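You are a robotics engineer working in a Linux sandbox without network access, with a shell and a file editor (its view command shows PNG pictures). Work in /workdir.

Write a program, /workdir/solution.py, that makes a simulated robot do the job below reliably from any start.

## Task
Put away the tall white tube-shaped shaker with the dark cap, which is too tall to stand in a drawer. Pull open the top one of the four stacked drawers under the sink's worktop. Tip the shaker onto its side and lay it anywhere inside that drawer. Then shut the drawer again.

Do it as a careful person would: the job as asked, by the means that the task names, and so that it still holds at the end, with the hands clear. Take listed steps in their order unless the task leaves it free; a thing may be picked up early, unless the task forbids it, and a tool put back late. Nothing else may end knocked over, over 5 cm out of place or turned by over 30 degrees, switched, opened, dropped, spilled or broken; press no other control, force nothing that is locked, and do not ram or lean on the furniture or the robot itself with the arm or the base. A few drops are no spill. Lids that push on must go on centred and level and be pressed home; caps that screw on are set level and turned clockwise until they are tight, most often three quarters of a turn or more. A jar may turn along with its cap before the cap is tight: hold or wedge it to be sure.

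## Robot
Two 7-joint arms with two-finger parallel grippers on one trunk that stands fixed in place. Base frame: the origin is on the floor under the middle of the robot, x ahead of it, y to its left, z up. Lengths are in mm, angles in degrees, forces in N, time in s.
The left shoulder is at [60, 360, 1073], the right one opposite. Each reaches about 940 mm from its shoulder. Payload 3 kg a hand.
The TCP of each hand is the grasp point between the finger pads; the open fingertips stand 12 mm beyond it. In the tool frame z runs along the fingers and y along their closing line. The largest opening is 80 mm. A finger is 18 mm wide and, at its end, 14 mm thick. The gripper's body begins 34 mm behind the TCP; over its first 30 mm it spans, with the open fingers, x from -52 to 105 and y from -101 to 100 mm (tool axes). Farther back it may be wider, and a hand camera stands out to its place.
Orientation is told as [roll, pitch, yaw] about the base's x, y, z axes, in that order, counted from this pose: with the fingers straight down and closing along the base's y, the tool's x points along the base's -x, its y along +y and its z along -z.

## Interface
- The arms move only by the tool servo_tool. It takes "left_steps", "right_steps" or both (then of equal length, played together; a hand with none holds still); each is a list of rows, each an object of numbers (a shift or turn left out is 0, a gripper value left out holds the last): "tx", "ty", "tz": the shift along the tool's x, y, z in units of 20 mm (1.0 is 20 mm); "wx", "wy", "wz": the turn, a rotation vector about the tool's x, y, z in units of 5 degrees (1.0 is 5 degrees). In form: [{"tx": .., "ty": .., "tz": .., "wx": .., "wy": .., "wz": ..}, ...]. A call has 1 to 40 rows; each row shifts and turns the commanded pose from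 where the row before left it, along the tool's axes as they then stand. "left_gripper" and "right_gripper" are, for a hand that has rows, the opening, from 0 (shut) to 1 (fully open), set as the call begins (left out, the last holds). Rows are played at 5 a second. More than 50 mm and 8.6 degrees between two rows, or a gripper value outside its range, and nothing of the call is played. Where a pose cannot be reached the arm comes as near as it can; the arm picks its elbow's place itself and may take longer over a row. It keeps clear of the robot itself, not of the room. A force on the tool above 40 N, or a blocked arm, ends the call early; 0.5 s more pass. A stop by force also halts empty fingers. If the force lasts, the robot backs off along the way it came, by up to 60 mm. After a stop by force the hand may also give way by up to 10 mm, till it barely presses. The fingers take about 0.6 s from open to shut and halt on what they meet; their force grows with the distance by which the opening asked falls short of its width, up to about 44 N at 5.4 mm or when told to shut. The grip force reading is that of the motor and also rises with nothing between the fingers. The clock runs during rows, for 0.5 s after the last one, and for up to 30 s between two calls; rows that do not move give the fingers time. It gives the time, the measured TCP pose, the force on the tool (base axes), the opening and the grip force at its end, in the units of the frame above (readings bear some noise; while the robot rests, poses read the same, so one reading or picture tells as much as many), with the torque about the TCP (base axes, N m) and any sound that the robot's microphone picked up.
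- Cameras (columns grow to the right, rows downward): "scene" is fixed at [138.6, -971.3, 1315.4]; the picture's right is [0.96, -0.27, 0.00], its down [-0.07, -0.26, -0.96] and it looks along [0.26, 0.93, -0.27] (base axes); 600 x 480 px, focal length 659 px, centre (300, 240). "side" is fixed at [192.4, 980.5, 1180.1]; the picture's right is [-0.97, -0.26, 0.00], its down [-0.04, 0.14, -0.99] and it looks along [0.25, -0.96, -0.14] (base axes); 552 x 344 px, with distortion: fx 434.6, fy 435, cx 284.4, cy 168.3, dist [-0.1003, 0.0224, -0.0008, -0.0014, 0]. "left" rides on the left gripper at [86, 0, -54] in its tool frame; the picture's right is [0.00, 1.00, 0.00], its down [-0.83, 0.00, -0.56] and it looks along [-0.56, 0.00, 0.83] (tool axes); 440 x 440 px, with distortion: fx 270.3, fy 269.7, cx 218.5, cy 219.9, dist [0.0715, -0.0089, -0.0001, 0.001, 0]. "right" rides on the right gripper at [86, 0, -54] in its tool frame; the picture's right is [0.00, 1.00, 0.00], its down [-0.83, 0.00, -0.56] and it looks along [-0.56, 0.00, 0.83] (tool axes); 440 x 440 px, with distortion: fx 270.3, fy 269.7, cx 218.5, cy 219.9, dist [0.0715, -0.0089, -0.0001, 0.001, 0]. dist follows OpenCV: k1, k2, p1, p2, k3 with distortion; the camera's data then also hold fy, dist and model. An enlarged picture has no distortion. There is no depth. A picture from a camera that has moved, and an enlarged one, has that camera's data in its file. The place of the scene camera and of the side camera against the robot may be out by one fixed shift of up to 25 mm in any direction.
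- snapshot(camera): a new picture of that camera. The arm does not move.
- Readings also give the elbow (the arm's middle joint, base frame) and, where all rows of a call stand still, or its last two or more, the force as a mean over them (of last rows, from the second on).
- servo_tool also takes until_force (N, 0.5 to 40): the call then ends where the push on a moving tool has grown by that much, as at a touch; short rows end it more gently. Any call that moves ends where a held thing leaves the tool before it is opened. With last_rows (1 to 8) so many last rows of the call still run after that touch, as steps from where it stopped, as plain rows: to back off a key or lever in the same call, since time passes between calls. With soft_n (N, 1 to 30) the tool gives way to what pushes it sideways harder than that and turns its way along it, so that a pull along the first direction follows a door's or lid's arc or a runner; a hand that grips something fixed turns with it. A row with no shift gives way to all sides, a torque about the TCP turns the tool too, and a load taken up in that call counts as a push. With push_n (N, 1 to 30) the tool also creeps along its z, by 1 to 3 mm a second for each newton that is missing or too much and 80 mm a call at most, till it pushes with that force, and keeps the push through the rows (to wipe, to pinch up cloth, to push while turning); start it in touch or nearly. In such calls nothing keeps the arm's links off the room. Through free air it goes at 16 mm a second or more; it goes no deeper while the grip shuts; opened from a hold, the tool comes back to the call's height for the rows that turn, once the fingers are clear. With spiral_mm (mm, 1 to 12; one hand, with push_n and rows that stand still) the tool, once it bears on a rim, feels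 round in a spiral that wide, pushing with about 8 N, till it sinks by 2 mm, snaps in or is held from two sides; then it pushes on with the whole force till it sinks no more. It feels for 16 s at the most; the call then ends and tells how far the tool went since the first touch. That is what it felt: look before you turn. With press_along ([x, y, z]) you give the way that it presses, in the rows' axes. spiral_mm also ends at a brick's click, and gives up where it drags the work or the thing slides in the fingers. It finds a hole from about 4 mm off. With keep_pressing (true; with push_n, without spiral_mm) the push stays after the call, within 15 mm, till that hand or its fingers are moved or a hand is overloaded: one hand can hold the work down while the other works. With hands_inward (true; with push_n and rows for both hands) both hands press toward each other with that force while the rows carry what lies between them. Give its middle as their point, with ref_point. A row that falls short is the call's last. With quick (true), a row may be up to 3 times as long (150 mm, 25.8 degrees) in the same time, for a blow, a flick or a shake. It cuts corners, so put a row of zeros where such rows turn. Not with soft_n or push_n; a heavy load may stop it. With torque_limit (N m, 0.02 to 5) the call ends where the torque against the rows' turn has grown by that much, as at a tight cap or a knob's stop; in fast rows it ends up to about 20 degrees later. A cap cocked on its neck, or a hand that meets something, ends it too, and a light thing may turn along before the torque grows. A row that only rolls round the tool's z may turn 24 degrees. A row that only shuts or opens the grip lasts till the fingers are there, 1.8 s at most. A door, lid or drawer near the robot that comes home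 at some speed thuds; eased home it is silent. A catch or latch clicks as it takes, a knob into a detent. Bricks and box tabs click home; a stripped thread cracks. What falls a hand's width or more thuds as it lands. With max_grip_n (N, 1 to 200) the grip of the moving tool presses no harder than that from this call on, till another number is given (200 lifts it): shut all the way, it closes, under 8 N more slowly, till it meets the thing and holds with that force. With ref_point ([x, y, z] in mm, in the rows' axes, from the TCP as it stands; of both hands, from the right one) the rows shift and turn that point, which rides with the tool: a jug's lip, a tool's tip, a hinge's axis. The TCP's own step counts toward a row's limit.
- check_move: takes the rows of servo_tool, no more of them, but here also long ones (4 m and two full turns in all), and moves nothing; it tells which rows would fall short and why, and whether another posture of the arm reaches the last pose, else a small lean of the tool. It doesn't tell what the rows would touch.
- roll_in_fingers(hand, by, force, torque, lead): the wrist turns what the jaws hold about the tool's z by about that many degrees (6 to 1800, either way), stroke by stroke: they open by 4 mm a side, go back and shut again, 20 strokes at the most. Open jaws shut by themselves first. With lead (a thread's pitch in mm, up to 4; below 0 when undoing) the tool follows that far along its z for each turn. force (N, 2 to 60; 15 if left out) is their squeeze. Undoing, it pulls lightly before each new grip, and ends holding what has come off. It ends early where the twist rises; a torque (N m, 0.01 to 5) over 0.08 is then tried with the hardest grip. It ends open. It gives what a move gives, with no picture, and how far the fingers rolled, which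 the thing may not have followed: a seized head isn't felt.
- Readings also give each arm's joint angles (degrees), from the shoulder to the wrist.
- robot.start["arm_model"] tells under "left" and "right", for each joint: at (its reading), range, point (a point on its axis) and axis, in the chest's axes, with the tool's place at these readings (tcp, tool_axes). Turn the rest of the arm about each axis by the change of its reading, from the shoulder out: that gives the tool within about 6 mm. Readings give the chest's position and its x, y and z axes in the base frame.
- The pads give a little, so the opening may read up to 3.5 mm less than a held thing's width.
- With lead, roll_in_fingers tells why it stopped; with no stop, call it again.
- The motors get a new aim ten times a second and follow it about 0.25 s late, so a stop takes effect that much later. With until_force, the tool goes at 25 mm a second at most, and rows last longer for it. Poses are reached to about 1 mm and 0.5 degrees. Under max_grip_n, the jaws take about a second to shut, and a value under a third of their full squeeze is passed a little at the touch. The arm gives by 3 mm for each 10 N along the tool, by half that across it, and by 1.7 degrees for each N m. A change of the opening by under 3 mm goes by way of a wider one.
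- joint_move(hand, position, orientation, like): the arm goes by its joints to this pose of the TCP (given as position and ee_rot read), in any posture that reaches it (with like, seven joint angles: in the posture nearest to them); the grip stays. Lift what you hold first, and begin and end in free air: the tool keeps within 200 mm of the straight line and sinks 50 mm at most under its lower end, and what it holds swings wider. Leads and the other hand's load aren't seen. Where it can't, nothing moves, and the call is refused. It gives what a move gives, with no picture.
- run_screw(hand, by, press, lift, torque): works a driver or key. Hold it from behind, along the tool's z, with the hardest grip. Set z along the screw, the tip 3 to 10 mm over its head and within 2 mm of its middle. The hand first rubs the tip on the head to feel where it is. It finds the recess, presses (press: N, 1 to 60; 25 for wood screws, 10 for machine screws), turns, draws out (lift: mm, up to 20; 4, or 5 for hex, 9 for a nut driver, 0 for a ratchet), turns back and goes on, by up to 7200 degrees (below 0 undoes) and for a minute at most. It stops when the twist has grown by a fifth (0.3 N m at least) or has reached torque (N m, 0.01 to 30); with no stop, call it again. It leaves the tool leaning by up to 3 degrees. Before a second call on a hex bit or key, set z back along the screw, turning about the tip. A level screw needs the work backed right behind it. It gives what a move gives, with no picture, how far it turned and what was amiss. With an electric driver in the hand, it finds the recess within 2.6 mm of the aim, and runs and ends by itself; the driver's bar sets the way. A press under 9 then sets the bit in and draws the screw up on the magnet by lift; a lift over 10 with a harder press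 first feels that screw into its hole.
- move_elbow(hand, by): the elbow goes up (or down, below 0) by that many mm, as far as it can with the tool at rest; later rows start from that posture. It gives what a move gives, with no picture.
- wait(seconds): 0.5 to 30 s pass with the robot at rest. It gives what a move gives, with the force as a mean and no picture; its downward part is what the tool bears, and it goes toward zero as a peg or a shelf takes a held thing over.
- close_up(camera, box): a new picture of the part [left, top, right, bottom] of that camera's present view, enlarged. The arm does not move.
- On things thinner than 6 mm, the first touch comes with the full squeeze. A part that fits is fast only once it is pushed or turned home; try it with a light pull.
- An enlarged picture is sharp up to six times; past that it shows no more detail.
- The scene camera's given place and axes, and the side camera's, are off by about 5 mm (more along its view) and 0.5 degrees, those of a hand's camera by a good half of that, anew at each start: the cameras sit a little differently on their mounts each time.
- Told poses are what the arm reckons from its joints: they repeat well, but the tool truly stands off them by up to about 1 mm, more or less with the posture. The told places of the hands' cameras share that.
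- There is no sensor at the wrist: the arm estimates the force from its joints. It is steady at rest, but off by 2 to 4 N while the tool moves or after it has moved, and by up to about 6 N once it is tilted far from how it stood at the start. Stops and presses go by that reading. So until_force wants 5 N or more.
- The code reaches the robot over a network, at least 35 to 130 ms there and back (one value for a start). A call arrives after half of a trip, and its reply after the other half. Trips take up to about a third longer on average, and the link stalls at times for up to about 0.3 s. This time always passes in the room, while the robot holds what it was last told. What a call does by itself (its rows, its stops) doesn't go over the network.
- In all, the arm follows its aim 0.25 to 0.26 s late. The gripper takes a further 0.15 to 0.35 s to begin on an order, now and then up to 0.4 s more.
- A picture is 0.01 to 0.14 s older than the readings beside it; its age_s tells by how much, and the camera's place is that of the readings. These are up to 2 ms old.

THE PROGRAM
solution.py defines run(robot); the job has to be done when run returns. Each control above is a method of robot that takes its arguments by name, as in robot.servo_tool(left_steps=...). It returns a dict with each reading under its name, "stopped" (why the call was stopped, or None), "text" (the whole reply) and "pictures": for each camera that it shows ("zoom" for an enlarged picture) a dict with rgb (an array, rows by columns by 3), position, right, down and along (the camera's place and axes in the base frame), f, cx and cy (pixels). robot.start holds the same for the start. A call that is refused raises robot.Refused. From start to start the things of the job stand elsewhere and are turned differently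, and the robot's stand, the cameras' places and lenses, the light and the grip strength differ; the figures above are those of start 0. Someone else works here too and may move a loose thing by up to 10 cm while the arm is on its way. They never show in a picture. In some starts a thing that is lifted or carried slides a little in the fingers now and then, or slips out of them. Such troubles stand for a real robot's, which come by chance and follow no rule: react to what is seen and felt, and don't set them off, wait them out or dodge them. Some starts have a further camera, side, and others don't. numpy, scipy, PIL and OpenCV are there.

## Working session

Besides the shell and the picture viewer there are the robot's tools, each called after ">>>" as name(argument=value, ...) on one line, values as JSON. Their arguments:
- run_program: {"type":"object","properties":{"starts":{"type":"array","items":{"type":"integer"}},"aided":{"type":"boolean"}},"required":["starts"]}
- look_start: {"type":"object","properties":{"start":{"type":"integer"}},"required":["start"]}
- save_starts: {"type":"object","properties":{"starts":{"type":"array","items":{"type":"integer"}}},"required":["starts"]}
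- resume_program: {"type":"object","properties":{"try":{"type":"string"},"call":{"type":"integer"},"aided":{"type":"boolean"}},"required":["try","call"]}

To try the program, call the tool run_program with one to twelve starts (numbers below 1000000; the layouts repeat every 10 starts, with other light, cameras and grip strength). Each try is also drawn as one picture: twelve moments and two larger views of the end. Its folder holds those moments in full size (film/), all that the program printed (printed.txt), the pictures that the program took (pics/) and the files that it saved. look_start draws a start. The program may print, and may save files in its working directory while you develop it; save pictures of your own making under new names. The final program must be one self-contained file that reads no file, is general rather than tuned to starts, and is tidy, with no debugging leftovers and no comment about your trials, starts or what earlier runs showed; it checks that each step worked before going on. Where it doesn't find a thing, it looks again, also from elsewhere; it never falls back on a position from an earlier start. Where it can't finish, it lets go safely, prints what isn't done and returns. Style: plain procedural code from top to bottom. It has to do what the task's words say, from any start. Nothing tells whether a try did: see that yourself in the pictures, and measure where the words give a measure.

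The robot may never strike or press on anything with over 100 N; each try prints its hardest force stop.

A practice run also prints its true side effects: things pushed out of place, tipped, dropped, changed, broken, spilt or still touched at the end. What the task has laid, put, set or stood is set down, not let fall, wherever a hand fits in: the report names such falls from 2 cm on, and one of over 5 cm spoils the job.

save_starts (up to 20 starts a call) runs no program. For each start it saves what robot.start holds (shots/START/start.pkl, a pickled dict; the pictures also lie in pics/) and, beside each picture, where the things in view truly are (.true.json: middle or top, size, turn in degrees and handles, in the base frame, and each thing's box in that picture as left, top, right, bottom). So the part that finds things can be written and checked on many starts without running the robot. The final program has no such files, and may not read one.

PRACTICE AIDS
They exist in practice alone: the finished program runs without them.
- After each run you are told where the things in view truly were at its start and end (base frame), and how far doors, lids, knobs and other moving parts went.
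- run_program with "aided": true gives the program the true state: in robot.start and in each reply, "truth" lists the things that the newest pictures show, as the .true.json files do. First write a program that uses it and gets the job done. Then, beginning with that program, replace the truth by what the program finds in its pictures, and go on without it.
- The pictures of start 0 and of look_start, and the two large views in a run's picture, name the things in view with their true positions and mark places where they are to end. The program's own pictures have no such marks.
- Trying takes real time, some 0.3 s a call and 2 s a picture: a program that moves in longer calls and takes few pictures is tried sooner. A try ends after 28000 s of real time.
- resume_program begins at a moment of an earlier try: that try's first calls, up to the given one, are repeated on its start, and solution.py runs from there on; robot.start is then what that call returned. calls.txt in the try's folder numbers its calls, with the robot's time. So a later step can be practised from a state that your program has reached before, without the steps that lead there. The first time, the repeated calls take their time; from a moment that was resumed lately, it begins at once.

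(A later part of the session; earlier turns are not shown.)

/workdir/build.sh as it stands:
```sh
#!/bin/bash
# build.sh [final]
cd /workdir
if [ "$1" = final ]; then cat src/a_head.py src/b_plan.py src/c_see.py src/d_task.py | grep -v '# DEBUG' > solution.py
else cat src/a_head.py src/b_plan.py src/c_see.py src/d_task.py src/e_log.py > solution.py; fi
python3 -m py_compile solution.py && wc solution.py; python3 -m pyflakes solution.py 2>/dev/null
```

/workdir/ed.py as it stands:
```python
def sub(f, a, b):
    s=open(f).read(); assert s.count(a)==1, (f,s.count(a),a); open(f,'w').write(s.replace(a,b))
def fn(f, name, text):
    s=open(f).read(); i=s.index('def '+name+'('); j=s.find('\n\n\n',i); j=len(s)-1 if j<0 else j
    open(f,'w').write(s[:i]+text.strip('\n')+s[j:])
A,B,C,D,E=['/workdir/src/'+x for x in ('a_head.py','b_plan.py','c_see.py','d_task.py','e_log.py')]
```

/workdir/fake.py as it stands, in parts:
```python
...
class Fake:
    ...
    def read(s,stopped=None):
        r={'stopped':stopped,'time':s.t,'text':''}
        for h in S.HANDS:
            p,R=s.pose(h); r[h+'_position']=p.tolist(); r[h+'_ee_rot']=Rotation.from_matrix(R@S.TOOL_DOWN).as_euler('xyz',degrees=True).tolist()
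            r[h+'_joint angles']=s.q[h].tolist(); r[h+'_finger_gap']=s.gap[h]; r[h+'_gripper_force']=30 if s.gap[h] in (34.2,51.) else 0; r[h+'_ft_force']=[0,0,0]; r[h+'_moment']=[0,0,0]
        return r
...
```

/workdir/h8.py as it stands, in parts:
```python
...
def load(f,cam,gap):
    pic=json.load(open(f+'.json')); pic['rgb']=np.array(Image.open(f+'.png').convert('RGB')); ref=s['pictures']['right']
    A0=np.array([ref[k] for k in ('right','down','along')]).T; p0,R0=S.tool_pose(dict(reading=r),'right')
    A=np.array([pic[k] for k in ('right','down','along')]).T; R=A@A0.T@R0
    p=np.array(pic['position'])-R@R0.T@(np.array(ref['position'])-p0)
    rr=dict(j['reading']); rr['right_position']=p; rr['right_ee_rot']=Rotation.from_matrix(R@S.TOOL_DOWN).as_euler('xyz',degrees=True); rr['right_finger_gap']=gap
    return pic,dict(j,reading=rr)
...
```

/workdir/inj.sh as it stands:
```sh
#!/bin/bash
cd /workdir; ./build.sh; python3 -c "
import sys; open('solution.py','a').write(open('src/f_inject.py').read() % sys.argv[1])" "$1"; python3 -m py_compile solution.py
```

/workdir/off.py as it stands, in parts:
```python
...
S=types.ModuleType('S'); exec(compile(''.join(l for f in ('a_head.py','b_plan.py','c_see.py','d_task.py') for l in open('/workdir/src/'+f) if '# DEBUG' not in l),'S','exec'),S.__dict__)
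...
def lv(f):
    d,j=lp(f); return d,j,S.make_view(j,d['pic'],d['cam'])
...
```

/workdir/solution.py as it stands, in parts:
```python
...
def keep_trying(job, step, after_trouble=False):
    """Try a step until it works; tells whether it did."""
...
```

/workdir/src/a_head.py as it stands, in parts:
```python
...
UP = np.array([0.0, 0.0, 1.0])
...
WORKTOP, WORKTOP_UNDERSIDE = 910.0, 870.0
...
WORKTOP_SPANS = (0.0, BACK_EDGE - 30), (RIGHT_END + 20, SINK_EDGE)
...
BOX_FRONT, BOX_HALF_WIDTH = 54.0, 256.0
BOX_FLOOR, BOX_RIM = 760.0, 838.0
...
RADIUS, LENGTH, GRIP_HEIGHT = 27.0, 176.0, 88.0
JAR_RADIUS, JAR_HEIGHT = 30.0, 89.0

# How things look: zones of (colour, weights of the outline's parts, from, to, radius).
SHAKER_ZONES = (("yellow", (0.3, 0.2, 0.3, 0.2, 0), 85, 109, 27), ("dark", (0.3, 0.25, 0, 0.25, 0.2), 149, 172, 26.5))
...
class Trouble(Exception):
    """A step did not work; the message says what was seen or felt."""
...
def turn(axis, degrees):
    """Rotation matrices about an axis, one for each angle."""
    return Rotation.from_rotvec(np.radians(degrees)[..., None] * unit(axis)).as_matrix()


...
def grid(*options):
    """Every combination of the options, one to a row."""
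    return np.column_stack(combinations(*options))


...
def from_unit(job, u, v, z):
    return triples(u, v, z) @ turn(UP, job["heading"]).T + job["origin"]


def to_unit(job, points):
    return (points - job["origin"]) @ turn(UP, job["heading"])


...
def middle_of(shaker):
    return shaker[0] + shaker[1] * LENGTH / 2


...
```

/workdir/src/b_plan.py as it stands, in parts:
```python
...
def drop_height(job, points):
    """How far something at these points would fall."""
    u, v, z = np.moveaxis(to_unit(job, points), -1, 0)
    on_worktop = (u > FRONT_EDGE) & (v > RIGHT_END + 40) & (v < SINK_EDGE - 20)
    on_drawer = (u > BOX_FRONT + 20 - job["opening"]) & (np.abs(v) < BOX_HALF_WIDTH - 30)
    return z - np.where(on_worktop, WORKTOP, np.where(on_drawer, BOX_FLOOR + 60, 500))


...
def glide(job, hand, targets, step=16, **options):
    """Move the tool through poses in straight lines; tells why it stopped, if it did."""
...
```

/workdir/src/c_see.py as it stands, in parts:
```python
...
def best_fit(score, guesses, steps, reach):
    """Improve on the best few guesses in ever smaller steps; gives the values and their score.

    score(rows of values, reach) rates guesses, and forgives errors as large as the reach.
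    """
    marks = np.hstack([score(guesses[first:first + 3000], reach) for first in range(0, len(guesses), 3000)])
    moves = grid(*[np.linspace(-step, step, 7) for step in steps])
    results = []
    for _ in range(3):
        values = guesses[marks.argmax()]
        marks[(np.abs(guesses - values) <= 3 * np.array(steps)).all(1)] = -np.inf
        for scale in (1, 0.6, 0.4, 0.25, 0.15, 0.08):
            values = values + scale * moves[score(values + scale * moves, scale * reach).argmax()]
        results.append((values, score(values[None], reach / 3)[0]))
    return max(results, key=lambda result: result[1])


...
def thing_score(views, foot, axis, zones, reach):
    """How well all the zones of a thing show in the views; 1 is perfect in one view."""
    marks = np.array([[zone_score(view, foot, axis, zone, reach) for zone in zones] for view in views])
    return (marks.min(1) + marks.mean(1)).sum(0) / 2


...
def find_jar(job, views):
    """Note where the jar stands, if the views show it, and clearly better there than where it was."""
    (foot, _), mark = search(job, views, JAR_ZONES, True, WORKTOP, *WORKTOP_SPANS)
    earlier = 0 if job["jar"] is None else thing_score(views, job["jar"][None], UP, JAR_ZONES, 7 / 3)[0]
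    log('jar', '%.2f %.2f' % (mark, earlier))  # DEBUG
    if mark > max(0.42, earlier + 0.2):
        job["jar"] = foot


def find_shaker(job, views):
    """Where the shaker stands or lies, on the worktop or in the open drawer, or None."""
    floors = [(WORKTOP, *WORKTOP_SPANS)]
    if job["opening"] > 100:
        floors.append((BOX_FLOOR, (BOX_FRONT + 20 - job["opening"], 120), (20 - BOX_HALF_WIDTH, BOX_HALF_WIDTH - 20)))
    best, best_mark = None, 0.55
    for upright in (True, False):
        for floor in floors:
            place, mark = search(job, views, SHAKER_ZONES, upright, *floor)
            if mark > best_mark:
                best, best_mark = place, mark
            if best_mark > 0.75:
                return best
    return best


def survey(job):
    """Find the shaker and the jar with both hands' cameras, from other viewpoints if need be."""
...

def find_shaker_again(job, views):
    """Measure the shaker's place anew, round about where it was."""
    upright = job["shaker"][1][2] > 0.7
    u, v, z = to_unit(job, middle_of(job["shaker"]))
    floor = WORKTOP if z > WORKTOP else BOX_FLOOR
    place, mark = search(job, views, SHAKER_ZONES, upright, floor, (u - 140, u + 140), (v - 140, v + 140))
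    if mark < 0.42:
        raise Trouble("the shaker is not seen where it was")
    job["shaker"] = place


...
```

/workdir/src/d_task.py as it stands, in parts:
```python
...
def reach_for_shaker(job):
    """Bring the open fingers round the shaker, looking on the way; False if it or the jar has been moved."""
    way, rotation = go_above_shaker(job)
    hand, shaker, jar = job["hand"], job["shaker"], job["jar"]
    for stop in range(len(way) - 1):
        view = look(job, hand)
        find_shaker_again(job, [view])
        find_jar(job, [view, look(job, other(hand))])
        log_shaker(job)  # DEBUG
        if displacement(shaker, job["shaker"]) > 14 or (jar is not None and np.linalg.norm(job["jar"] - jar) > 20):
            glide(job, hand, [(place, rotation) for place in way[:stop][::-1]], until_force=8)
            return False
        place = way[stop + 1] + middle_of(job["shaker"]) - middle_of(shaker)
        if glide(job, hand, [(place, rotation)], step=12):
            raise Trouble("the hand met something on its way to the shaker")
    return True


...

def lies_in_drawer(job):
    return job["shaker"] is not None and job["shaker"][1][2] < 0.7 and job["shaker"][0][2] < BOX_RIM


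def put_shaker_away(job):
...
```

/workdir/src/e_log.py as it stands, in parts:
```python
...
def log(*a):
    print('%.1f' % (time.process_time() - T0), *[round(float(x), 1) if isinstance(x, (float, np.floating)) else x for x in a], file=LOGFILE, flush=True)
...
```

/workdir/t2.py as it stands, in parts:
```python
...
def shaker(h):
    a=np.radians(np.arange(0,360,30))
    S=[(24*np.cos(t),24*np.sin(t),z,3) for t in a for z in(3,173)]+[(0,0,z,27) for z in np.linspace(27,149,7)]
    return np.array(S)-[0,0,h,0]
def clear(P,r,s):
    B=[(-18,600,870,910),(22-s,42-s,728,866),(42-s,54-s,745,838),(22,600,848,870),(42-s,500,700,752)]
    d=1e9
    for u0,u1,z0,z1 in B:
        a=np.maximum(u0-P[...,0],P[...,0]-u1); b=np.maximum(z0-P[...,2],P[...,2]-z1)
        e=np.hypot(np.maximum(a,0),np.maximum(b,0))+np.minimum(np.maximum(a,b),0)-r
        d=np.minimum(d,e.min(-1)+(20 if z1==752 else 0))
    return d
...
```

View /workdir/m.png

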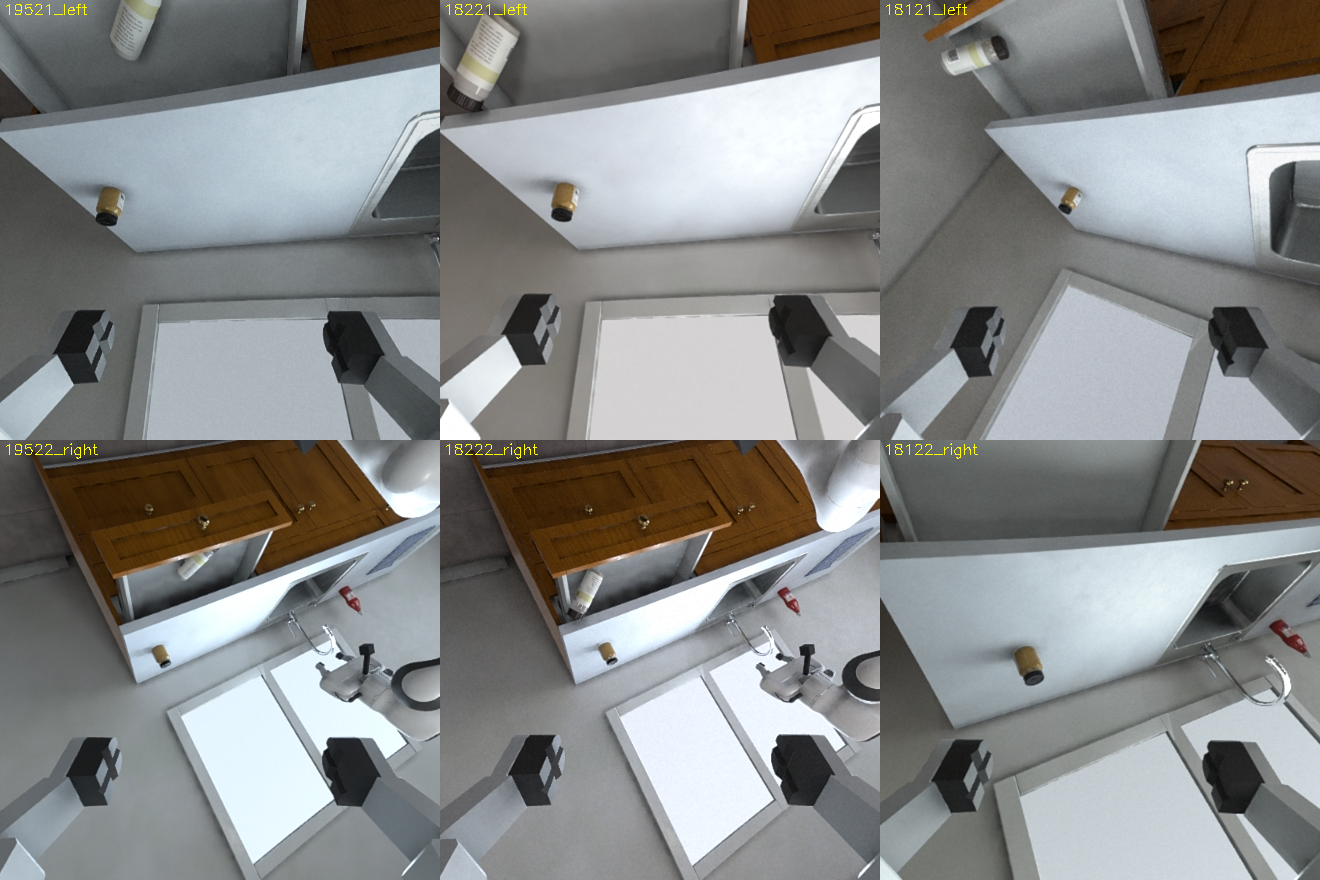

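```bash
cd /workdir && cp -r src old/src5 && python3 - <<'E'
from ed import *
sub(A,'''JAR_RADIUS, JAR_HEIGHT = 30.0, 89.0
''','''JAR_RADIUS, JAR_HEIGHT = 30.0, 89.0
STANDING, LYING, LEANING = (90,), (0,), (-48, -28, 28, 48)  # pitches of a thing's axis
''')
sub(C,'moves = grid(*[np.linspace(-step, step, 7) for step in steps])','moves = grid(*[np.linspace(-step, step, 7 if step else 1) for step in steps])')
fn(C,'search','''
def search(job, views, zones, pitches, floor, u, v):
    """The best place, and its score, for a thing that rests on a floor within spans of u and v."""
    def places(rows):
        """A row is the (u, v) of a spot 130 mm up the thing's axis, and the heading and pitch of that axis."""
        level, rise = np.cos(np.radians(rows[:, 3:])), np.sin(np.radians(rows[:, 3:]))
        ahead = level * turn(UP, rows[:, 2])[:, :, 0]
        foot_height = RADIUS * level - LENGTH * np.minimum(rise, 0)
        return from_unit(job, rows[:, 0], rows[:, 1], floor) - 130 * ahead + foot_height * UP, ahead + rise * UP

    guesses = grid(np.arange(*u, 8), np.arange(*v, 8), [0] if pitches == STANDING else range(0, 360, 20), pitches)
    steps = (7, 7, 0 if pitches == STANDING else 12, 8 if pitches == LEANING else 0)
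    values, mark = best_fit(lambda rows, reach: thing_score(views, *places(rows), zones, reach), guesses, steps, 7)
    foot, axis = places(values[None])
    log('search', zones[0][0], len(views), pitches[0], floor, to_unit(job, foot[0]), 100 * axis[0], '%.2f' % mark)  # DEBUG
    return (foot[0], axis[0]), mark


def resting_pitches(shaker):
    rise = shaker[1][2]
    return STANDING if rise > 0.95 else LYING if abs(rise) < 0.25 else LEANING


def without_jar(job, view):
    """The view with the jar, which looks somewhat like the shaker, and all behind it marked as unseen."""
    if job["jar"] is None:
        return view
    rim = turn(UP, np.arange(0, 360, 30))[:, :, 0] * (JAR_RADIUS + 4)
    projected = (np.vstack([rim, rim + (JAR_HEIGHT + 4) * UP]) + job["jar"] - view["eye"]) @ view["matrix"].T
    limit = np.full_like(view["depth"], 1e5)
    if projected[:, 2].min() > 1:
        pixels = cv2.convexHull((projected[:, :2] / projected[:, 2:]).round().astype(np.int32))
        cv2.fillConvexPoly(limit, pixels, np.linalg.norm(job["jar"] + JAR_HEIGHT * UP - view["eye"]) - JAR_RADIUS)
    return {**view, "depth": np.minimum(view["depth"], limit)}
''')
sub(C,'JAR_ZONES, True, WORKTOP','JAR_ZONES, STANDING, WORKTOP')
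fn(C,'find_shaker','''
def find_shaker(job, views):
    """Where the shaker is, on the worktop or in the open drawer, or None."""
    views, worktop = [without_jar(job, view) for view in views], (WORKTOP, *WORKTOP_SPANS)
    drawer = BOX_FLOOR, (BOX_FRONT - 20 - job["opening"], 120), (-BOX_HALF_WIDTH - 20, BOX_HALF_WIDTH + 20)
    ways = [(STANDING, worktop, 0), (LYING, worktop, 0)]
    if job["opening"] > 100:
        ways += [(STANDING, drawer, 0), (LYING, drawer, 0), (LEANING, drawer, 0.15)]
    best, best_mark = None, 0.55
    for pitches, floor, doubt in ways:
        place, mark = search(job, views, SHAKER_ZONES, pitches, *floor)
        if mark - doubt > best_mark:
            best, best_mark = place, mark
        if best_mark > 0.75:
            break
    return best
''')
fn(C,'find_shaker_again','''
def find_shaker_again(job, views):
    """Measure the shaker's place anew, round about where it was."""
    u, v, z = to_unit(job, middle_of(job["shaker"]))
    floor, pitches = WORKTOP if z > WORKTOP else BOX_FLOOR, resting_pitches(job["shaker"])
    place, mark = search(job, views, SHAKER_ZONES, pitches, floor, (u - 140, u + 140), (v - 140, v + 140))
    if mark < 0.42:
        raise Trouble("the shaker is not seen where it was")
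    job["shaker"] = place
''')
fn(D,'lies_in_drawer','''
def lies_in_drawer(job):
    return resting_pitches(job["shaker"]) == LYING and job["shaker"][0][2] < BOX_RIM
''')
sub(B,'''(u > BOX_FRONT + 20 - job["opening"]) & (np.abs(v) < BOX_HALF_WIDTH - 30)''','''(u > BOX_FRONT + 50 - job["opening"]) & (np.abs(v) < BOX_HALF_WIDTH - LENGTH / 2)''')
E
cat > s1.py <<'E'
from off import *
import re
_s=S.search; LOG=[]
def search(job,views,zones,p,floor,u,v):
    t=time.time(); r=_s(job,views,zones,p,floor,u,v); LOG.append('%s%d:%.2f'%({90:'S',0:'L'}.get(p[0],'N'),floor,r[1])); return r
S.search=search
for run in sys.argv[1:]:
  for dd in sorted(glob.glob('runs/'+run)):
    L=open(dd+'/log.txt').read().split('\n'); seen=set()
    for i,l in enumerate(L):
        m=re.match(r'\S+ picture (\d+) right',l)
        if not m or not any('search yellow 2 True 910' in x or 'search yellow 2 90 910' in x for x in L[i+1:i+6]): continue
        n=int(m[1]); f0=f'{dd}/{n-1:02d}_left.pkl'
        if not os.path.exists(f0): continue
        (d0,j0,v0),(d,j,v1)=lv(f0),lv(f'{dd}/{n:02d}_right.pkl')
        key=(tuple(np.round(v0['eye'],-2)),tuple(d['truth'].get('garlic powder shaker',{}).get('centre',[])),j['opening']>100)
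        if key in seen: continue
        seen.add(key)
        S.find_jar(j,[v0,v1]); LOG.clear(); t=time.time(); s=S.find_shaker(j,[v0,v1]); T=d['truth'].get('garlic powder shaker')
        print(dd[5:],n,'true',T and (T['centre'],T['tilt']),'->',None if s is None else (s[0]+84*s[1]-T['centre']).round(),None if s is None else round(np.degrees(np.arccos(s[1][2]))),*LOG,'%.1fs'%(time.time()-t),flush=True)
E
timeout 560 python3 s1.py '024*' '023*'
```

```text
024_start181 8 true ([906.0, 27.0, 994.0], 0) -> [ 2. -2.  0.] 0 S910:1.07 0.1s
024_start181 12 true ([906.0, 27.0, 994.0], 0) -> [ 5. -0.  0.] 0 S910:1.09 0.1s
024_start181 22 true ([457.0, -390.0, 835.0], 126) -> [-0.  2.  4.] 129 S910:0.23 L910:0.21 S760:0.21 L760:0.32 N760:0.78 7.6s
024_start181 24 true ([457.0, -390.0, 835.0], 126) -> None None S910:0.24 L910:0.22 S760:0.19 L760:0.24 N760:0.31 7.7s
024_start181 26 true ([457.0, -390.0, 835.0], 126) -> [-1. -1. -0.] 125 S910:0.32 L910:0.19 S760:0.34 L760:0.48 N760:1.47 7.5s
024_start181 28 true ([457.0, -390.0, 835.0], 126) -> [-0.  4.  5.] 131 S910:0.25 L910:0.26 S760:0.19 L760:0.28 N760:0.75 7.8s
024_start182 8 true ([767.0, 503.0, 994.0], 0) -> [-4. -1. -0.] 0 S910:1.06 0.1s
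024_start182 12 true ([767.0, 503.0, 994.0], 0) -> [-3.  1. -0.] 0 S910:0.92 0.2s
024_start182 22 true ([773.0, 310.0, 824.0], 59) -> [-3.  1. -2.] 63 S910:0.22 L910:0.22 S760:0.31 L760:0.35 N760:1.22 7.9s
024_start182 24 true ([773.0, 310.0, 824.0], 59) -> None None S910:0.26 L910:0.20 S760:0.19 L760:0.28 N760:0.68 7.8s
024_start182 26 true ([773.0, 310.0, 824.0], 59) -> [-3.  1. -0.] 61 S910:0.33 L910:0.19 S760:0.51 L760:0.48 N760:1.13 8.2s
024_start182 28 true ([773.0, 310.0, 824.0], 59) -> [-4.  0. -0.] 62 S910:0.19 L910:0.21 S760:0.27 L760:0.31 N760:1.29 7.9s
024_start185 8 true ([767.0, 795.0, 994.0], 0) -> [-2. -3.  0.] 0 S910:1.36 0.2s
024_start185 12 true ([767.0, 795.0, 994.0], 0) -> [-2. -3.  0.] 0 S910:1.34 0.2s
024_start185 22 true ([827.0, 557.0, 936.0], 90) -> [ 0. -1.  1.] 90 S910:0.23 L910:1.29 2.2s
024_start195 8 true ([767.0, 795.0, 994.0], 0) -> [-2. -5.  0.] 0 S910:1.48 0.2s
024_start195 12 true ([767.0, 795.0, 994.0], 0) -> [-3. -3.  0.] 0 S910:1.46 0.1s
024_start195 22 true ([597.0, 423.0, 786.0], 90) -> None None S910:0.26 L910:0.22 S760:0.18 L760:0.51 N760:0.51 7.8s
023_start180 8 true ([731.0, 117.0, 994.0], 0) -> [-0. -2. -0.] 0 S910:1.24 0.1s
023_start180 14 true ([731.0, 117.0, 994.0], 0) -> [-2. -3. -0.] 0 S910:1.19 0.1s
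023_start181 8 true ([906.0, 27.0, 994.0], 0) -> [ 3. -1.  0.] 0 S910:1.04 0.2s
023_start181 12 true ([906.0, 27.0, 994.0], 0) -> [ 4. -1.  0.] 0 S910:1.14 0.2s
023_start181 22 true ([502.0, -229.0, 786.0], 90) -> [ 0. -2.  1.] 90 S910:0.23 L910:0.19 S760:0.17 L760:1.23 3.4s
023_start182 8 true ([767.0, 503.0, 994.0], 0) -> [-5. -2.  0.] 0 S910:1.07 0.2s
023_start182 12 true ([767.0, 503.0, 994.0], 0) -> [-4.  0.  0.] 0 S910:0.99 0.2s
023_start182 22 true ([667.0, 403.0, 786.0], 90) -> [-1. -1.  1.] 90 S910:0.22 L910:0.20 S760:0.27 L760:1.08 3.4s
023_start183 8 true ([856.0, 213.0, 994.0], 0) -> [2. 3. 0.] 0 S910:1.13 0.1s
023_start183 14 true ([856.0, 213.0, 994.0], 0) -> [4. 2. 0.] 0 S910:1.05 0.1s
023_start183 24 true ([892.0, 81.0, 936.0], 90) -> [3. 3. 1.] 90 S910:0.30 L910:1.07 2.2s
023_start183 34 true ([854.0, -115.0, 936.0], 90) -> [1. 2. 1.] 90 S910:0.27 L910:1.24 2.1s
023_start184 8 true ([889.0, 70.0, 994.0], 0) -> [2. 1. 0.] 0 S910:1.42 0.1s
023_start184 14 true ([889.0, 70.0, 994.0], 0) -> [2. 0. 0.] 0 S910:1.47 0.1s
023_start185 8 true ([767.0, 795.0, 994.0], 0) -> [-2. -3.  0.] 0 S910:1.38 0.1s
023_start185 12 true ([767.0, 795.0, 994.0], 0) -> [-2. -3.  0.] 0 S910:1.39 0.1s
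023_start185 22 true ([646.0, 414.0, 786.0], 90) -> [0. 1. 1.] 90 S910:0.17 L910:0.20 S760:0.26 L760:1.21 3.2s
023_start186 8 true ([898.0, 24.0, 994.0], 0) -> [-1. -1. -0.] 0 S910:1.04 0.1s
023_start186 12 true ([898.0, 24.0, 994.0], 0) -> [-0. -1. -0.] 0 S910:1.05 0.1s
023_start186 24 true ([713.0, -74.0, 786.0], 90) -> [-2.  5.  1.] 90 S910:0.33 L910:0.21 S760:0.20 L760:1.03 3.3s
023_start187 8 true ([755.0, 147.0, 994.0], 0) -> [-3. -0.  0.] 0 S910:1.17 0.1s
023_start187 14 true ([755.0, 147.0, 994.0], 0) -> [-1. -1.  0.] 0 S910:1.16 0.2s
023_start187 24 true ([784.0, 224.0, 938.0], 89) -> [ 1. -3. -1.] 90 S910:0.16 L910:0.79 2.1s
023_start188 8 true ([834.0, -139.0, 994.0], 0) -> [-3. -0. -0.] 0 S910:1.11 0.1s
023_start188 12 true ([834.0, -139.0, 994.0], 0) -> [-3. -1. -0.] 0 S910:1.09 0.1s
023_start188 22 true ([705.0, -59.0, 936.0], 90) -> [-3. -2.  1.] 90 S910:0.24 L910:1.29 2.1s
023_start189 8 true ([898.0, 173.0, 994.0], 0) -> [-6.  1.  0.] 0 S910:0.98 0.1s
023_start189 12 true ([898.0, 173.0, 994.0], 0) -> [-7.  2.  0.] 0 S910:1.04 0.1s
023_start189 22 true ([955.0, 69.0, 936.0], 90) -> [-7.  2.  1.] 90 S910:0.21 L910:1.37 2.1s
```

```bash
cd /workdir && cat > res.sh <<'E'
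#!/bin/bash
# res.sh pkl : debug build that goes on from a saved job state
cd /workdir; ./build.sh; cat >> solution.py <<EOF

def run(robot):
    job = dict(pickle.load(open("$1", "rb"))["job"], robot=robot, reading=robot.start, random=np.random.default_rng(0))
    job["may stay"] = False; job["held"] = None
    for step in (put_shaker_away, shut_drawer):
        if not keep_trying(job, step):
            keep_trying(job, give_up, after_trouble=True); print("Not done"); return
    print("done")
EOF
E
chmod +x res.sh; for s in 182 181 195; do grep -B2 -A1 "picture 21 left" runs/024_start$s/log.txt | cut -c1-90; awk '/snapshot/{n++; if(n==18) print}' runs/024_start$s/calls.txt; done; sed -n 45,62p runs/024_start182/calls.txt | tr '\n' ';'; ./res.sh /workdir/runs/024_start182/21_left.pkl
```

```text
10.9    route left room 144.5 144.5 198.5 at 0 [[16.3, -0.1, -21.7, 123.9, -0.3, 56.8, -5.
11.0    true move garlic powder shaker [767.0, 502.0, 1024.0] [773.0, 310.0, 824.0] 59
11.0 picture 21 left
11.0 pads left [-2.  -2.5 -1. ] 0.80
61 93.1 s snapshot
12.9    route left room 47.1 46.6 192.3 at 1 [[26.8, 46.0, 42.6, 66.1, -30.2, 78.4, -63.9]
12.9    true move garlic powder shaker [906.0, 27.0, 1024.0] [457.0, -390.0, 835.0] 126
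12.9 picture 21 left
13.0 pads left [ 5.2 -2.2 -1.1] 0.83
68 104.9 s snapshot
11.1    route left room 142.2 136.6 136.6 at 59 [[-8.7, -0.4, 2.7, 124.9, 0.4, 54.7, -6.1]
11.1    true move garlic powder shaker [766.0, 795.0, 1024.0] [597.0, 423.0, 786.0] 90
11.1 picture 21 left
11.2 pads left [3.3 0.  2.1] 0.84
59 94.3 s snapshot
45 66.5 s snapshot;46 66.6 s snapshot;47 70.3 s joint_move;48 72.6 s servo_tool;49 75.6 s servo_tool;50 76.9 s joint_move;51 78.1 s joint_move;52 79.3 s joint_move;53 80.5 s joint_move;54 81.7 s joint_move;55 85.2 s wait;56 88.1 s servo_tool;57 89.7 s servo_tool;58 91.3 s joint_move;59 92.9 s joint_move;60 93.0 s snapshot;61 93.1 s snapshot;62 98.2 s joint_move; 1250  8195 63364 solution.py
```

>>> resume_program(try="024_start182", call=61, aided=true)

```text
start 182: the program ran to its end; ended at 195 s after 57 calls; force stops 0; side effects: none; picture: runs/025_start182/film.png
truly, at the start (base frame, mm): top sink unit drawer middle [851.0, 669.0, 778.0], slid to 0.0 (shut 0.0, open 475.0); garlic powder shaker middle [767.0, 503.0, 994.0], turned 32.0 degrees
truly, at the end (base frame, mm): top sink unit drawer middle [851.0, 669.0, 778.0], slid to 0.5 (shut 0.0, open 475.0); garlic powder shaker middle [818.0, 641.0, 786.0], turned -170.0 degrees
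truly, parts that move: top sink unit drawer slides from 0 (shut) to 475 (open) mm: 0 at the start, 0 to 300.6 on the way, 0.5 at the end; garlic shaker flip lid turns from 0 (shut) to 135 (open) degrees: -0 at the start, -0 to -0 on the way, 0 at the end; second sink unit drawer slides from 0 (shut) to 475 (open) mm: 0 at the start, 0 to 0 on the way, 0 at the end; third sink unit drawer slides from 0 (shut) to 475 (open) mm: 0 at the start, 0 to 0 on the way, 0 at the end
done
```

```bash
cd /workdir && ./res.sh /workdir/runs/024_start181/21_left.pkl
```

```text
 1250  8195 63364 solution.py
```

>>> resume_program(try="024_start181", call=68, aided=true)

```text
start 181: the program ran to its end; ended at 347 s after 148 calls; force stops 2, the hardest at 40 N; side effects: none; picture: runs/026_start181/film.png
truly, at the start (base frame, mm): top sink unit drawer middle [875.0, -178.0, 778.0], slid to 0.0 (shut 0.0, open 475.0); garlic powder shaker middle [906.0, 27.0, 994.0], turned 41.0 degrees; garlic shaker flip lid middle [907.0, 26.0, 1084.0], turned to -0.0 degrees (shut 0.0, open 135.0); garlic shaker cap middle [906.0, 27.0, 1071.0], turned 41.0 degrees; lid middle [919.0, -280.0, 993.0], turned 90.0 degrees; mustard jar middle [919.0, -280.0, 953.0], turned 90.0 degrees
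truly, at the end (base frame, mm): top sink unit drawer middle [875.0, -178.0, 778.0], slid to 0.0 (shut 0.0, open 475.0); garlic powder shaker middle [819.0, -278.0, 787.0], turned 130.0 degrees
truly, parts that move: top sink unit drawer slides from 0 (shut) to 475 (open) mm: 0 at the start, 0 to 300.5 on the way, 0 at the end; garlic shaker flip lid turns from 0 (shut) to 135 (open) degrees: -0 at the start, -0 to -0 on the way, -0 at the end; second sink unit drawer slides from 0 (shut) to 475 (open) mm: 0 at the start, 0 to 0 on the way, 0 at the end; third sink unit drawer slides from 0 (shut) to 475 (open) mm: 0 at the start, 0 to 0 on the way, 0 at the end
Trouble: the hand met something on its way to the shaker.
Trouble: the hand met something on its way to the shaker.
done
```

```bash
cd /workdir && ./res.sh /workdir/runs/024_start195/21_left.pkl
```

```text
 1250  8195 63364 solution.py
```

>>> resume_program(try="024_start195", call=59, aided=true)

```text
start 195: the program ran to its end; ended at 217 s after 62 calls; force stops 0; side effects: none; picture: runs/027_start195/film.png
truly, at the start (base frame, mm): top sink unit drawer middle [851.0, 669.0, 778.0], slid to 0.0 (shut 0.0, open 475.0); garlic powder shaker middle [767.0, 795.0, 994.0], turned 78.0 degrees
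truly, at the end (base frame, mm): top sink unit drawer middle [851.0, 669.0, 778.0], slid to 0.2 (shut 0.0, open 475.0); garlic powder shaker middle [805.0, 614.0, 786.0], turned -89.0 degrees
truly, parts that move: top sink unit drawer slides from 0 (shut) to 475 (open) mm: 0 at the start, 0 to 299.9 on the way, 0.2 at the end; garlic shaker flip lid turns from 0 (shut) to 135 (open) degrees: -0 at the start, -0 to -0 on the way, 0 at the end; second sink unit drawer slides from 0 (shut) to 475 (open) mm: 0 at the start, 0 to 0 on the way, 0 at the end; third sink unit drawer slides from 0 (shut) to 475 (open) mm: 0 at the start, 0 to 0 on the way, 0 at the end
done
```

```bash
cd /workdir && ./build.sh final; for d in runs/02[5-7]*; do echo == $d; grep -E "TROUBLE|true move|search yellow|grasp|HELDERR|lowered" $d/log.txt | cut -c1-140 | head -40; done
```

```text
 1189  7736 59534 solution.py
== runs/025_start182
0.6 search yellow 2 90 910.0 [  70.6 -203.1  910. ] [  0.   0. 100.] 0.24
2.5 search yellow 2 0 910.0 [ 234.8 -139.7  937. ] [-28.6 -95.8   0. ] 0.25
2.6 search yellow 2 90 760.0 [-101.7 -222.9  760. ] [  0.   0. 100.] 0.31
3.6 search yellow 2 0 760.0 [  42.6 -188.9  787. ] [-60.9 -79.3   0. ] 0.37
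7.9 search yellow 2 -48 760.0 [-121.2 -137.5  783.9] [ 87.1 -16.5  46.3] 1.19
9.5 grasp left 0 -22.0 78.0 [ 0.8  0.1 -0.6] {'left': np.float64(7.506331591136336), 'right': 500}
10.6 search yellow 1 -48 760.0 [-116.3 -140.1  782.9] [ 82.7 -18.   53.2] 0.87
12.1 search yellow 1 -48 760.0 [-117.  -138.2  783.2] [ 84.1 -18.5  50.8] 0.85
13.4 search yellow 1 -48 760.0 [-117.5 -138.5  783.4] [ 84.7 -17.8  50.1] 0.79
13.7    true move garlic powder shaker [773.0, 310.0, 824.0] [773.0, 309.0, 855.0] 59
14.4    true held [-74.2   0.7 -20.1] [95.1  0.2 31.1] HELDERR 1.6
16.0    true move garlic powder shaker [773.0, 309.0, 855.0] [589.0, 419.0, 960.0] 90
16.7    true held [-75.7   0.3 -18.9] [95.3  0.4 30.2] HELDERR 3.2
16.7 lowered [0.2 1.  1.2] [-121.8    0.6  791. ] stopped in row 11 (left hand): the force on the tool changed by as much as was asked; the 
16.7    true move garlic powder shaker [590.0, 419.0, 960.0] [606.0, 428.0, 786.0] 90
17.4 search yellow 2 0 760.0 [-159.4  -66.5  787. ] [-16.5  98.6   0. ] 1.14
18.3    true move garlic powder shaker [606.0, 428.0, 786.0] [818.0, 641.0, 786.0] 90
== runs/026_start181
0.5 search yellow 2 90 910.0 [150.5  46.  910. ] [  0.   0. 100.] 0.23
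2.5 search yellow 2 0 910.0 [673.6 401.1 937. ] [-88.7  46.1   0. ] 0.22
2.6 search yellow 2 90 760.0 [-164.4 -192.1  760. ] [  0.   0. 100.] 0.22
3.6 search yellow 2 0 760.0 [-185.2 -334.   787. ] [ 7.7 99.7  0. ] 0.32
7.8 search yellow 2 -48 760.0 [-208.4 -268.2  894.7] [ 21.6  73.  -64.9] 0.79
10.5 grasp left 0 0.0 78.0 [-0.2 -0.6 -0.8] {'left': np.float64(13.938924331912304), 'right': np.float64(12.018124605469284)}
11.6 search yellow 1 -48 760.0 [-204.4 -271.9  884.3] [ 19.7  78.9 -58.2] 0.77
13.1 search yellow 1 -48 760.0 [-203.1 -265.1  902. ] [ 17.7  69.5 -69.7] 0.78
14.1 search yellow 1 -48 760.0 [-206.1 -272.2  889.1] [ 20.2  76.4 -61.2] 0.81
14.3 TROUBLE the hand met something on its way to the shaker
15.0 search yellow 2 90 910.0 [ 156.5 -121.9  910. ] [  0.   0. 100.] 0.24
17.0 search yellow 2 0 910.0 [655.6 354.  937. ] [-70.   71.4   0. ] 0.23
17.1 search yellow 2 90 760.0 [-163.6 -190.4  760. ] [  0.   0. 100.] 0.22
18.1 search yellow 2 0 760.0 [-186.5 -333.   787. ] [ 9.3 99.6  0. ] 0.32
22.3 search yellow 2 -48 760.0 [-209.5 -266.7  894.9] [ 22.7  72.5 -65. ] 0.76
25.4 grasp left 0 0.0 78.0 [-0.2 -0.6 -0.8] {'left': np.float64(15.855842013727184), 'right': np.float64(12.199831444117214)}
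26.5 search yellow 1 -48 760.0 [-206.5 -275.6  890.6] [ 19.8  75.8 -62.2] 0.80
27.7 search yellow 1 -48 760.0 [-204.  -264.6  902. ] [ 18.1  69.4 -69.7] 0.79
28.9 search yellow 1 -48 760.0 [-206.1 -272.1  889. ] [ 20.5  76.4 -61.2] 0.81
29.1 TROUBLE the hand met something on its way to the shaker
29.7 search yellow 2 90 910.0 [ 160.4 -128.8  910. ] [  0.   0. 100.] 0.25
31.4 search yellow 2 0 910.0 [668.9 384.5 937. ] [-83.6  54.9   0. ] 0.21
31.5 search yellow 2 90 760.0 [-165.  -189.2  760. ] [  0.   0. 100.] 0.20
32.4 search yellow 2 0 760.0 [-190.3 -331.   787. ] [10.2 99.5  0. ] 0.32
36.2 search yellow 2 -48 760.0 [-210.1 -266.9  893.5] [ 23.1  73.2 -64.1] 0.78
38.7 grasp left 0 -0.0 78.0 [-0.3 -0.6 -0.8] {'left': np.float64(15.691603480964444), 'right': np.float64(12.245653643569526)}
39.6 search yellow 1 -48 760.0 [-206.2 -275.8  891.8] [ 18.9  75.4 -63. ] 0.82
40.9 search yellow 1 -48 760.0 [-203.7 -266.   899.3] [ 18.   71.2 -67.9] 0.83
42.2 search yellow 1 -48 760.0 [-206.2 -271.7  888.1] [ 20.5  76.9 -60.6] 0.81
42.4    true move garlic powder shaker [456.0, -389.0, 835.0] [455.0, -389.0, 864.0] 126
43.1    true held [-77.3   2.1  11.4] [99.7 -3.5 -6.9] HELDERR 8.9
45.4    true move garlic powder shaker [455.0, -389.0, 864.0] [512.0, -276.0, 961.0] 85
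46.1    true held [-76.7   3.3  11.4] [99.6 -3.7 -7.6] HELDERR 10.9
46.1 lowered [1.1 0.1 2.2] [-136.   -99.9  793.6] stopped in row 10 (left hand): the force on the tool changed by as much as was asked; the 
46.1    true move garlic powder shaker [513.0, -276.0, 961.0] [518.0, -279.0, 787.0] 90
46.8 search yellow 2 0 760.0 [-191.3 -154.7  787. ] [75.7 65.3  0. ] 0.89
48.5    true move garlic powder shaker [518.0, -279.0, 787.0] [667.0, -279.0, 787.0] 90
49.8    true move garlic powder shaker [667.0, -279.0, 787.0] [819.0, -278.0, 787.0] 90
== runs/027_start195
0.6 search yellow 2 90 910.0 [  87.9 -138.   910. ] [  0.   0. 100.] 0.25
2.8 search yellow 2 0 910.0 [ -24.1 -245.4  937. ] [57.9 81.5  0. ] 0.22
2.9 search yellow 2 90 760.0 [-115.7   51.5  760. ] [  0.   0. 100.] 0.17
4.0 search yellow 2 0 760.0 [-182.5   94.2  787. ] [ 95.9 -28.4   0. ] 0.53
8.7 search yellow 2 -48 760.0 [-218.    76.1  820.5] [ 97.9  -6.5 -19.3] 0.49
9.8 search yellow 2 90 910.0 [  39.7 -236.8  910. ] [  0.   0. 100.] 0.31
12.0 search yellow 2 0 910.0 [685.3 382.1 937. ] [-96.1 -27.5   0. ] 0.20
12.1 search yellow 2 90 760.0 [-195.   -58.9  760. ] [  0.   0. 100.] 0.19
13.3 search yellow 2 0 760.0 [-89.7 -82.6 787. ] [-92.8  37.3   0. ] 0.50
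18.0 search yellow 2 -48 760.0 [-247.    38.7  855.4] [ 89.5  19.5 -40.2] 0.33
19.0 search yellow 2 90 910.0 [  21.1 -211.   910. ] [  0.   0. 100.] 0.35
21.2 search yellow 2 0 910.0 [678.5 376.3 937. ] [-97.5 -22.2   0. ] 0.20
21.3 search yellow 2 90 760.0 [-127.5   31.8  760. ] [  0.   0. 100.] 0.23
22.4 search yellow 2 0 760.0 [-63.  -56.3 787. ] [-100.    -1.3    0. ] 1.17
24.9 grasp left 0 0.0 88.0 [-0.  0. -1.] {'left': np.float64(8.239338872320129), 'right': 500}
25.3 search yellow 1 0 760.0 [-62.6 -57.2 787. ] [-100.     0.1    0. ] 0.68
25.9 search yellow 1 0 760.0 [-63.  -57.3 787. ] [-100.     0.3    0. ] 0.72
26.5 search yellow 1 0 760.0 [-63.8 -57.  787. ] [-100.     0.6    0. ] 0.82
26.7    true move garlic powder shaker [597.0, 423.0, 786.0] [597.0, 424.0, 816.0] 90
27.5    true held [-87.4  -0.7   2.5] [100.    1.4   0.4] HELDERR 3.1
29.6    true move garlic powder shaker [597.0, 424.0, 816.0] [595.0, 415.0, 963.0] 90
30.4    true held [-87.4  -0.8   1.1] [100.    1.1   1.4] HELDERR 3.2
30.4 lowered [ 0.2  0.7 -2.3] [-133.2    0.4  788.5] stopped in row 12 (left hand): the force on the tool changed by as much as was asked; t
30.4    true move garlic powder shaker [595.0, 415.0, 963.0] [593.0, 402.0, 786.0] 90
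31.1 search yellow 2 0 760.0 [-81.2 -69.2 787. ] [-100.    -0.3    0. ] 1.06
32.1    true move garlic powder shaker [593.0, 402.0, 786.0] [805.0, 614.0, 786.0] 90
```

```bash
cd /workdir; wc -l solution.py; grep -c "def log" solution.py; grep -B4 -A4 "TROUBLE" runs/026_start181/log.txt | grep -E "servo_tool|TROUBLE|wait" | cut -c1-230; ls runs/026_start181/*.pkl | head -12 | tr '\n' ' '; sed -n '/^def reach_for_shaker/,/^def pick_up/p' src/d_task.py
```

```text
1189 solution.py
0
14.3    137.1 servo_tool left {'left_steps': 5} [ 457.3 -390.   846.7] gap 80.0 0.1 [0.0, 0.0, 2.0] stopped in row 5 (left hand): the force on the tool passed its limit at 40 N (the readings
14.3 TROUBLE the hand met something on its way to the shaker
14.3    140.6 wait right {'seconds': 3} [ 427.1 -372.8 1319.3] gap 80.0 0.0 [1.6, -0.7, 1.0] 
14.3    142.6 servo_tool left {'left_steps': 7, 'left_gripper': 1.0} [ 457.4 -389.9  846.7] gap 80.0 0.0 [-0.9, -0.9, 1.8] 
14.3    144.1 servo_tool left {'left_steps': 5} [ 472.4 -347.3  899.8] gap 80.0 0.1 [-0.7, 0.3, 0.9] 
29.1    188.1 servo_tool left {'left_steps': 5} [ 456.8 -388.2  846.8] gap 80.0 0.0 [-0.2, 0.0, 0.8] stopped in row 5 (left hand): the force on the tool passed its limit at 40 N (the readings
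29.1 TROUBLE the hand met something on its way to the shaker
29.1    191.6 wait right {'seconds': 3} [ 427.1 -372.8 1319.4] gap 80.0 0.1 [0.4, 0.6, 0.4] 
29.1    193.6 servo_tool left {'left_steps': 7, 'left_gripper': 1.0} [ 456.6 -388.5  847.1] gap 80.0 0.0 [-0.8, 0.5, 1.2] 
29.1    195.1 servo_tool left {'left_steps': 5} [ 472.3 -347.   899.8] gap 80.0 0.1 [-1.0, -0.8, 0.4] 
runs/026_start181/01_left.pkl runs/026_start181/02_right.pkl runs/026_start181/03_left.pkl runs/026_start181/04_right.pkl runs/026_start181/05_left.pkl runs/026_start181/06_right.pkl runs/026_start181/07_left.pkl runs/026_start181/08_right.pkl runs/026_start181/09_left.pkl runs/026_start181/10_right.pkl runs/026_start181/11_left.pkl runs/026_start181/12_right.pkl def reach_for_shaker(job):
    """Bring the open fingers round the shaker, looking on the way; False if it or the jar has been moved."""
    way, rotation = go_above_shaker(job)
    hand, shaker, jar = job["hand"], job["shaker"], job["jar"]
    for stop in range(len(way) - 1):
        view = look(job, hand)
        find_shaker_again(job, [view])
        find_jar(job, [view, look(job, other(hand))])
        log_shaker(job)  # DEBUG
        if displacement(shaker, job["shaker"]) > 14 or (jar is not None and np.linalg.norm(job["jar"] - jar) > 20):
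            glide(job, hand, [(place, rotation) for place in way[:stop][::-1]], until_force=8)
            return False
        place = way[stop + 1] + middle_of(job["shaker"]) - middle_of(shaker)
        if glide(job, hand, [(place, rotation)], step=12):
            raise Trouble("the hand met something on its way to the shaker")
    return True


def pick_up(job):
```

```bash
cd /workdir && python3 - <<'E'
from ed import *
sub(D,'''        if glide(job, hand, [(place, rotation)], step=12):
''','''        if glide(job, hand, [(place, rotation)], step=8, until_force=12):
''')
E
./inj.sh '[("leg",1.01),("leg",0.9),("moved",(40,-70)),("leg",0.5),("descent",2),("leg",0.7),("leg",0.2)]'
```

```text
 1250  8196 63379 solution.py
```

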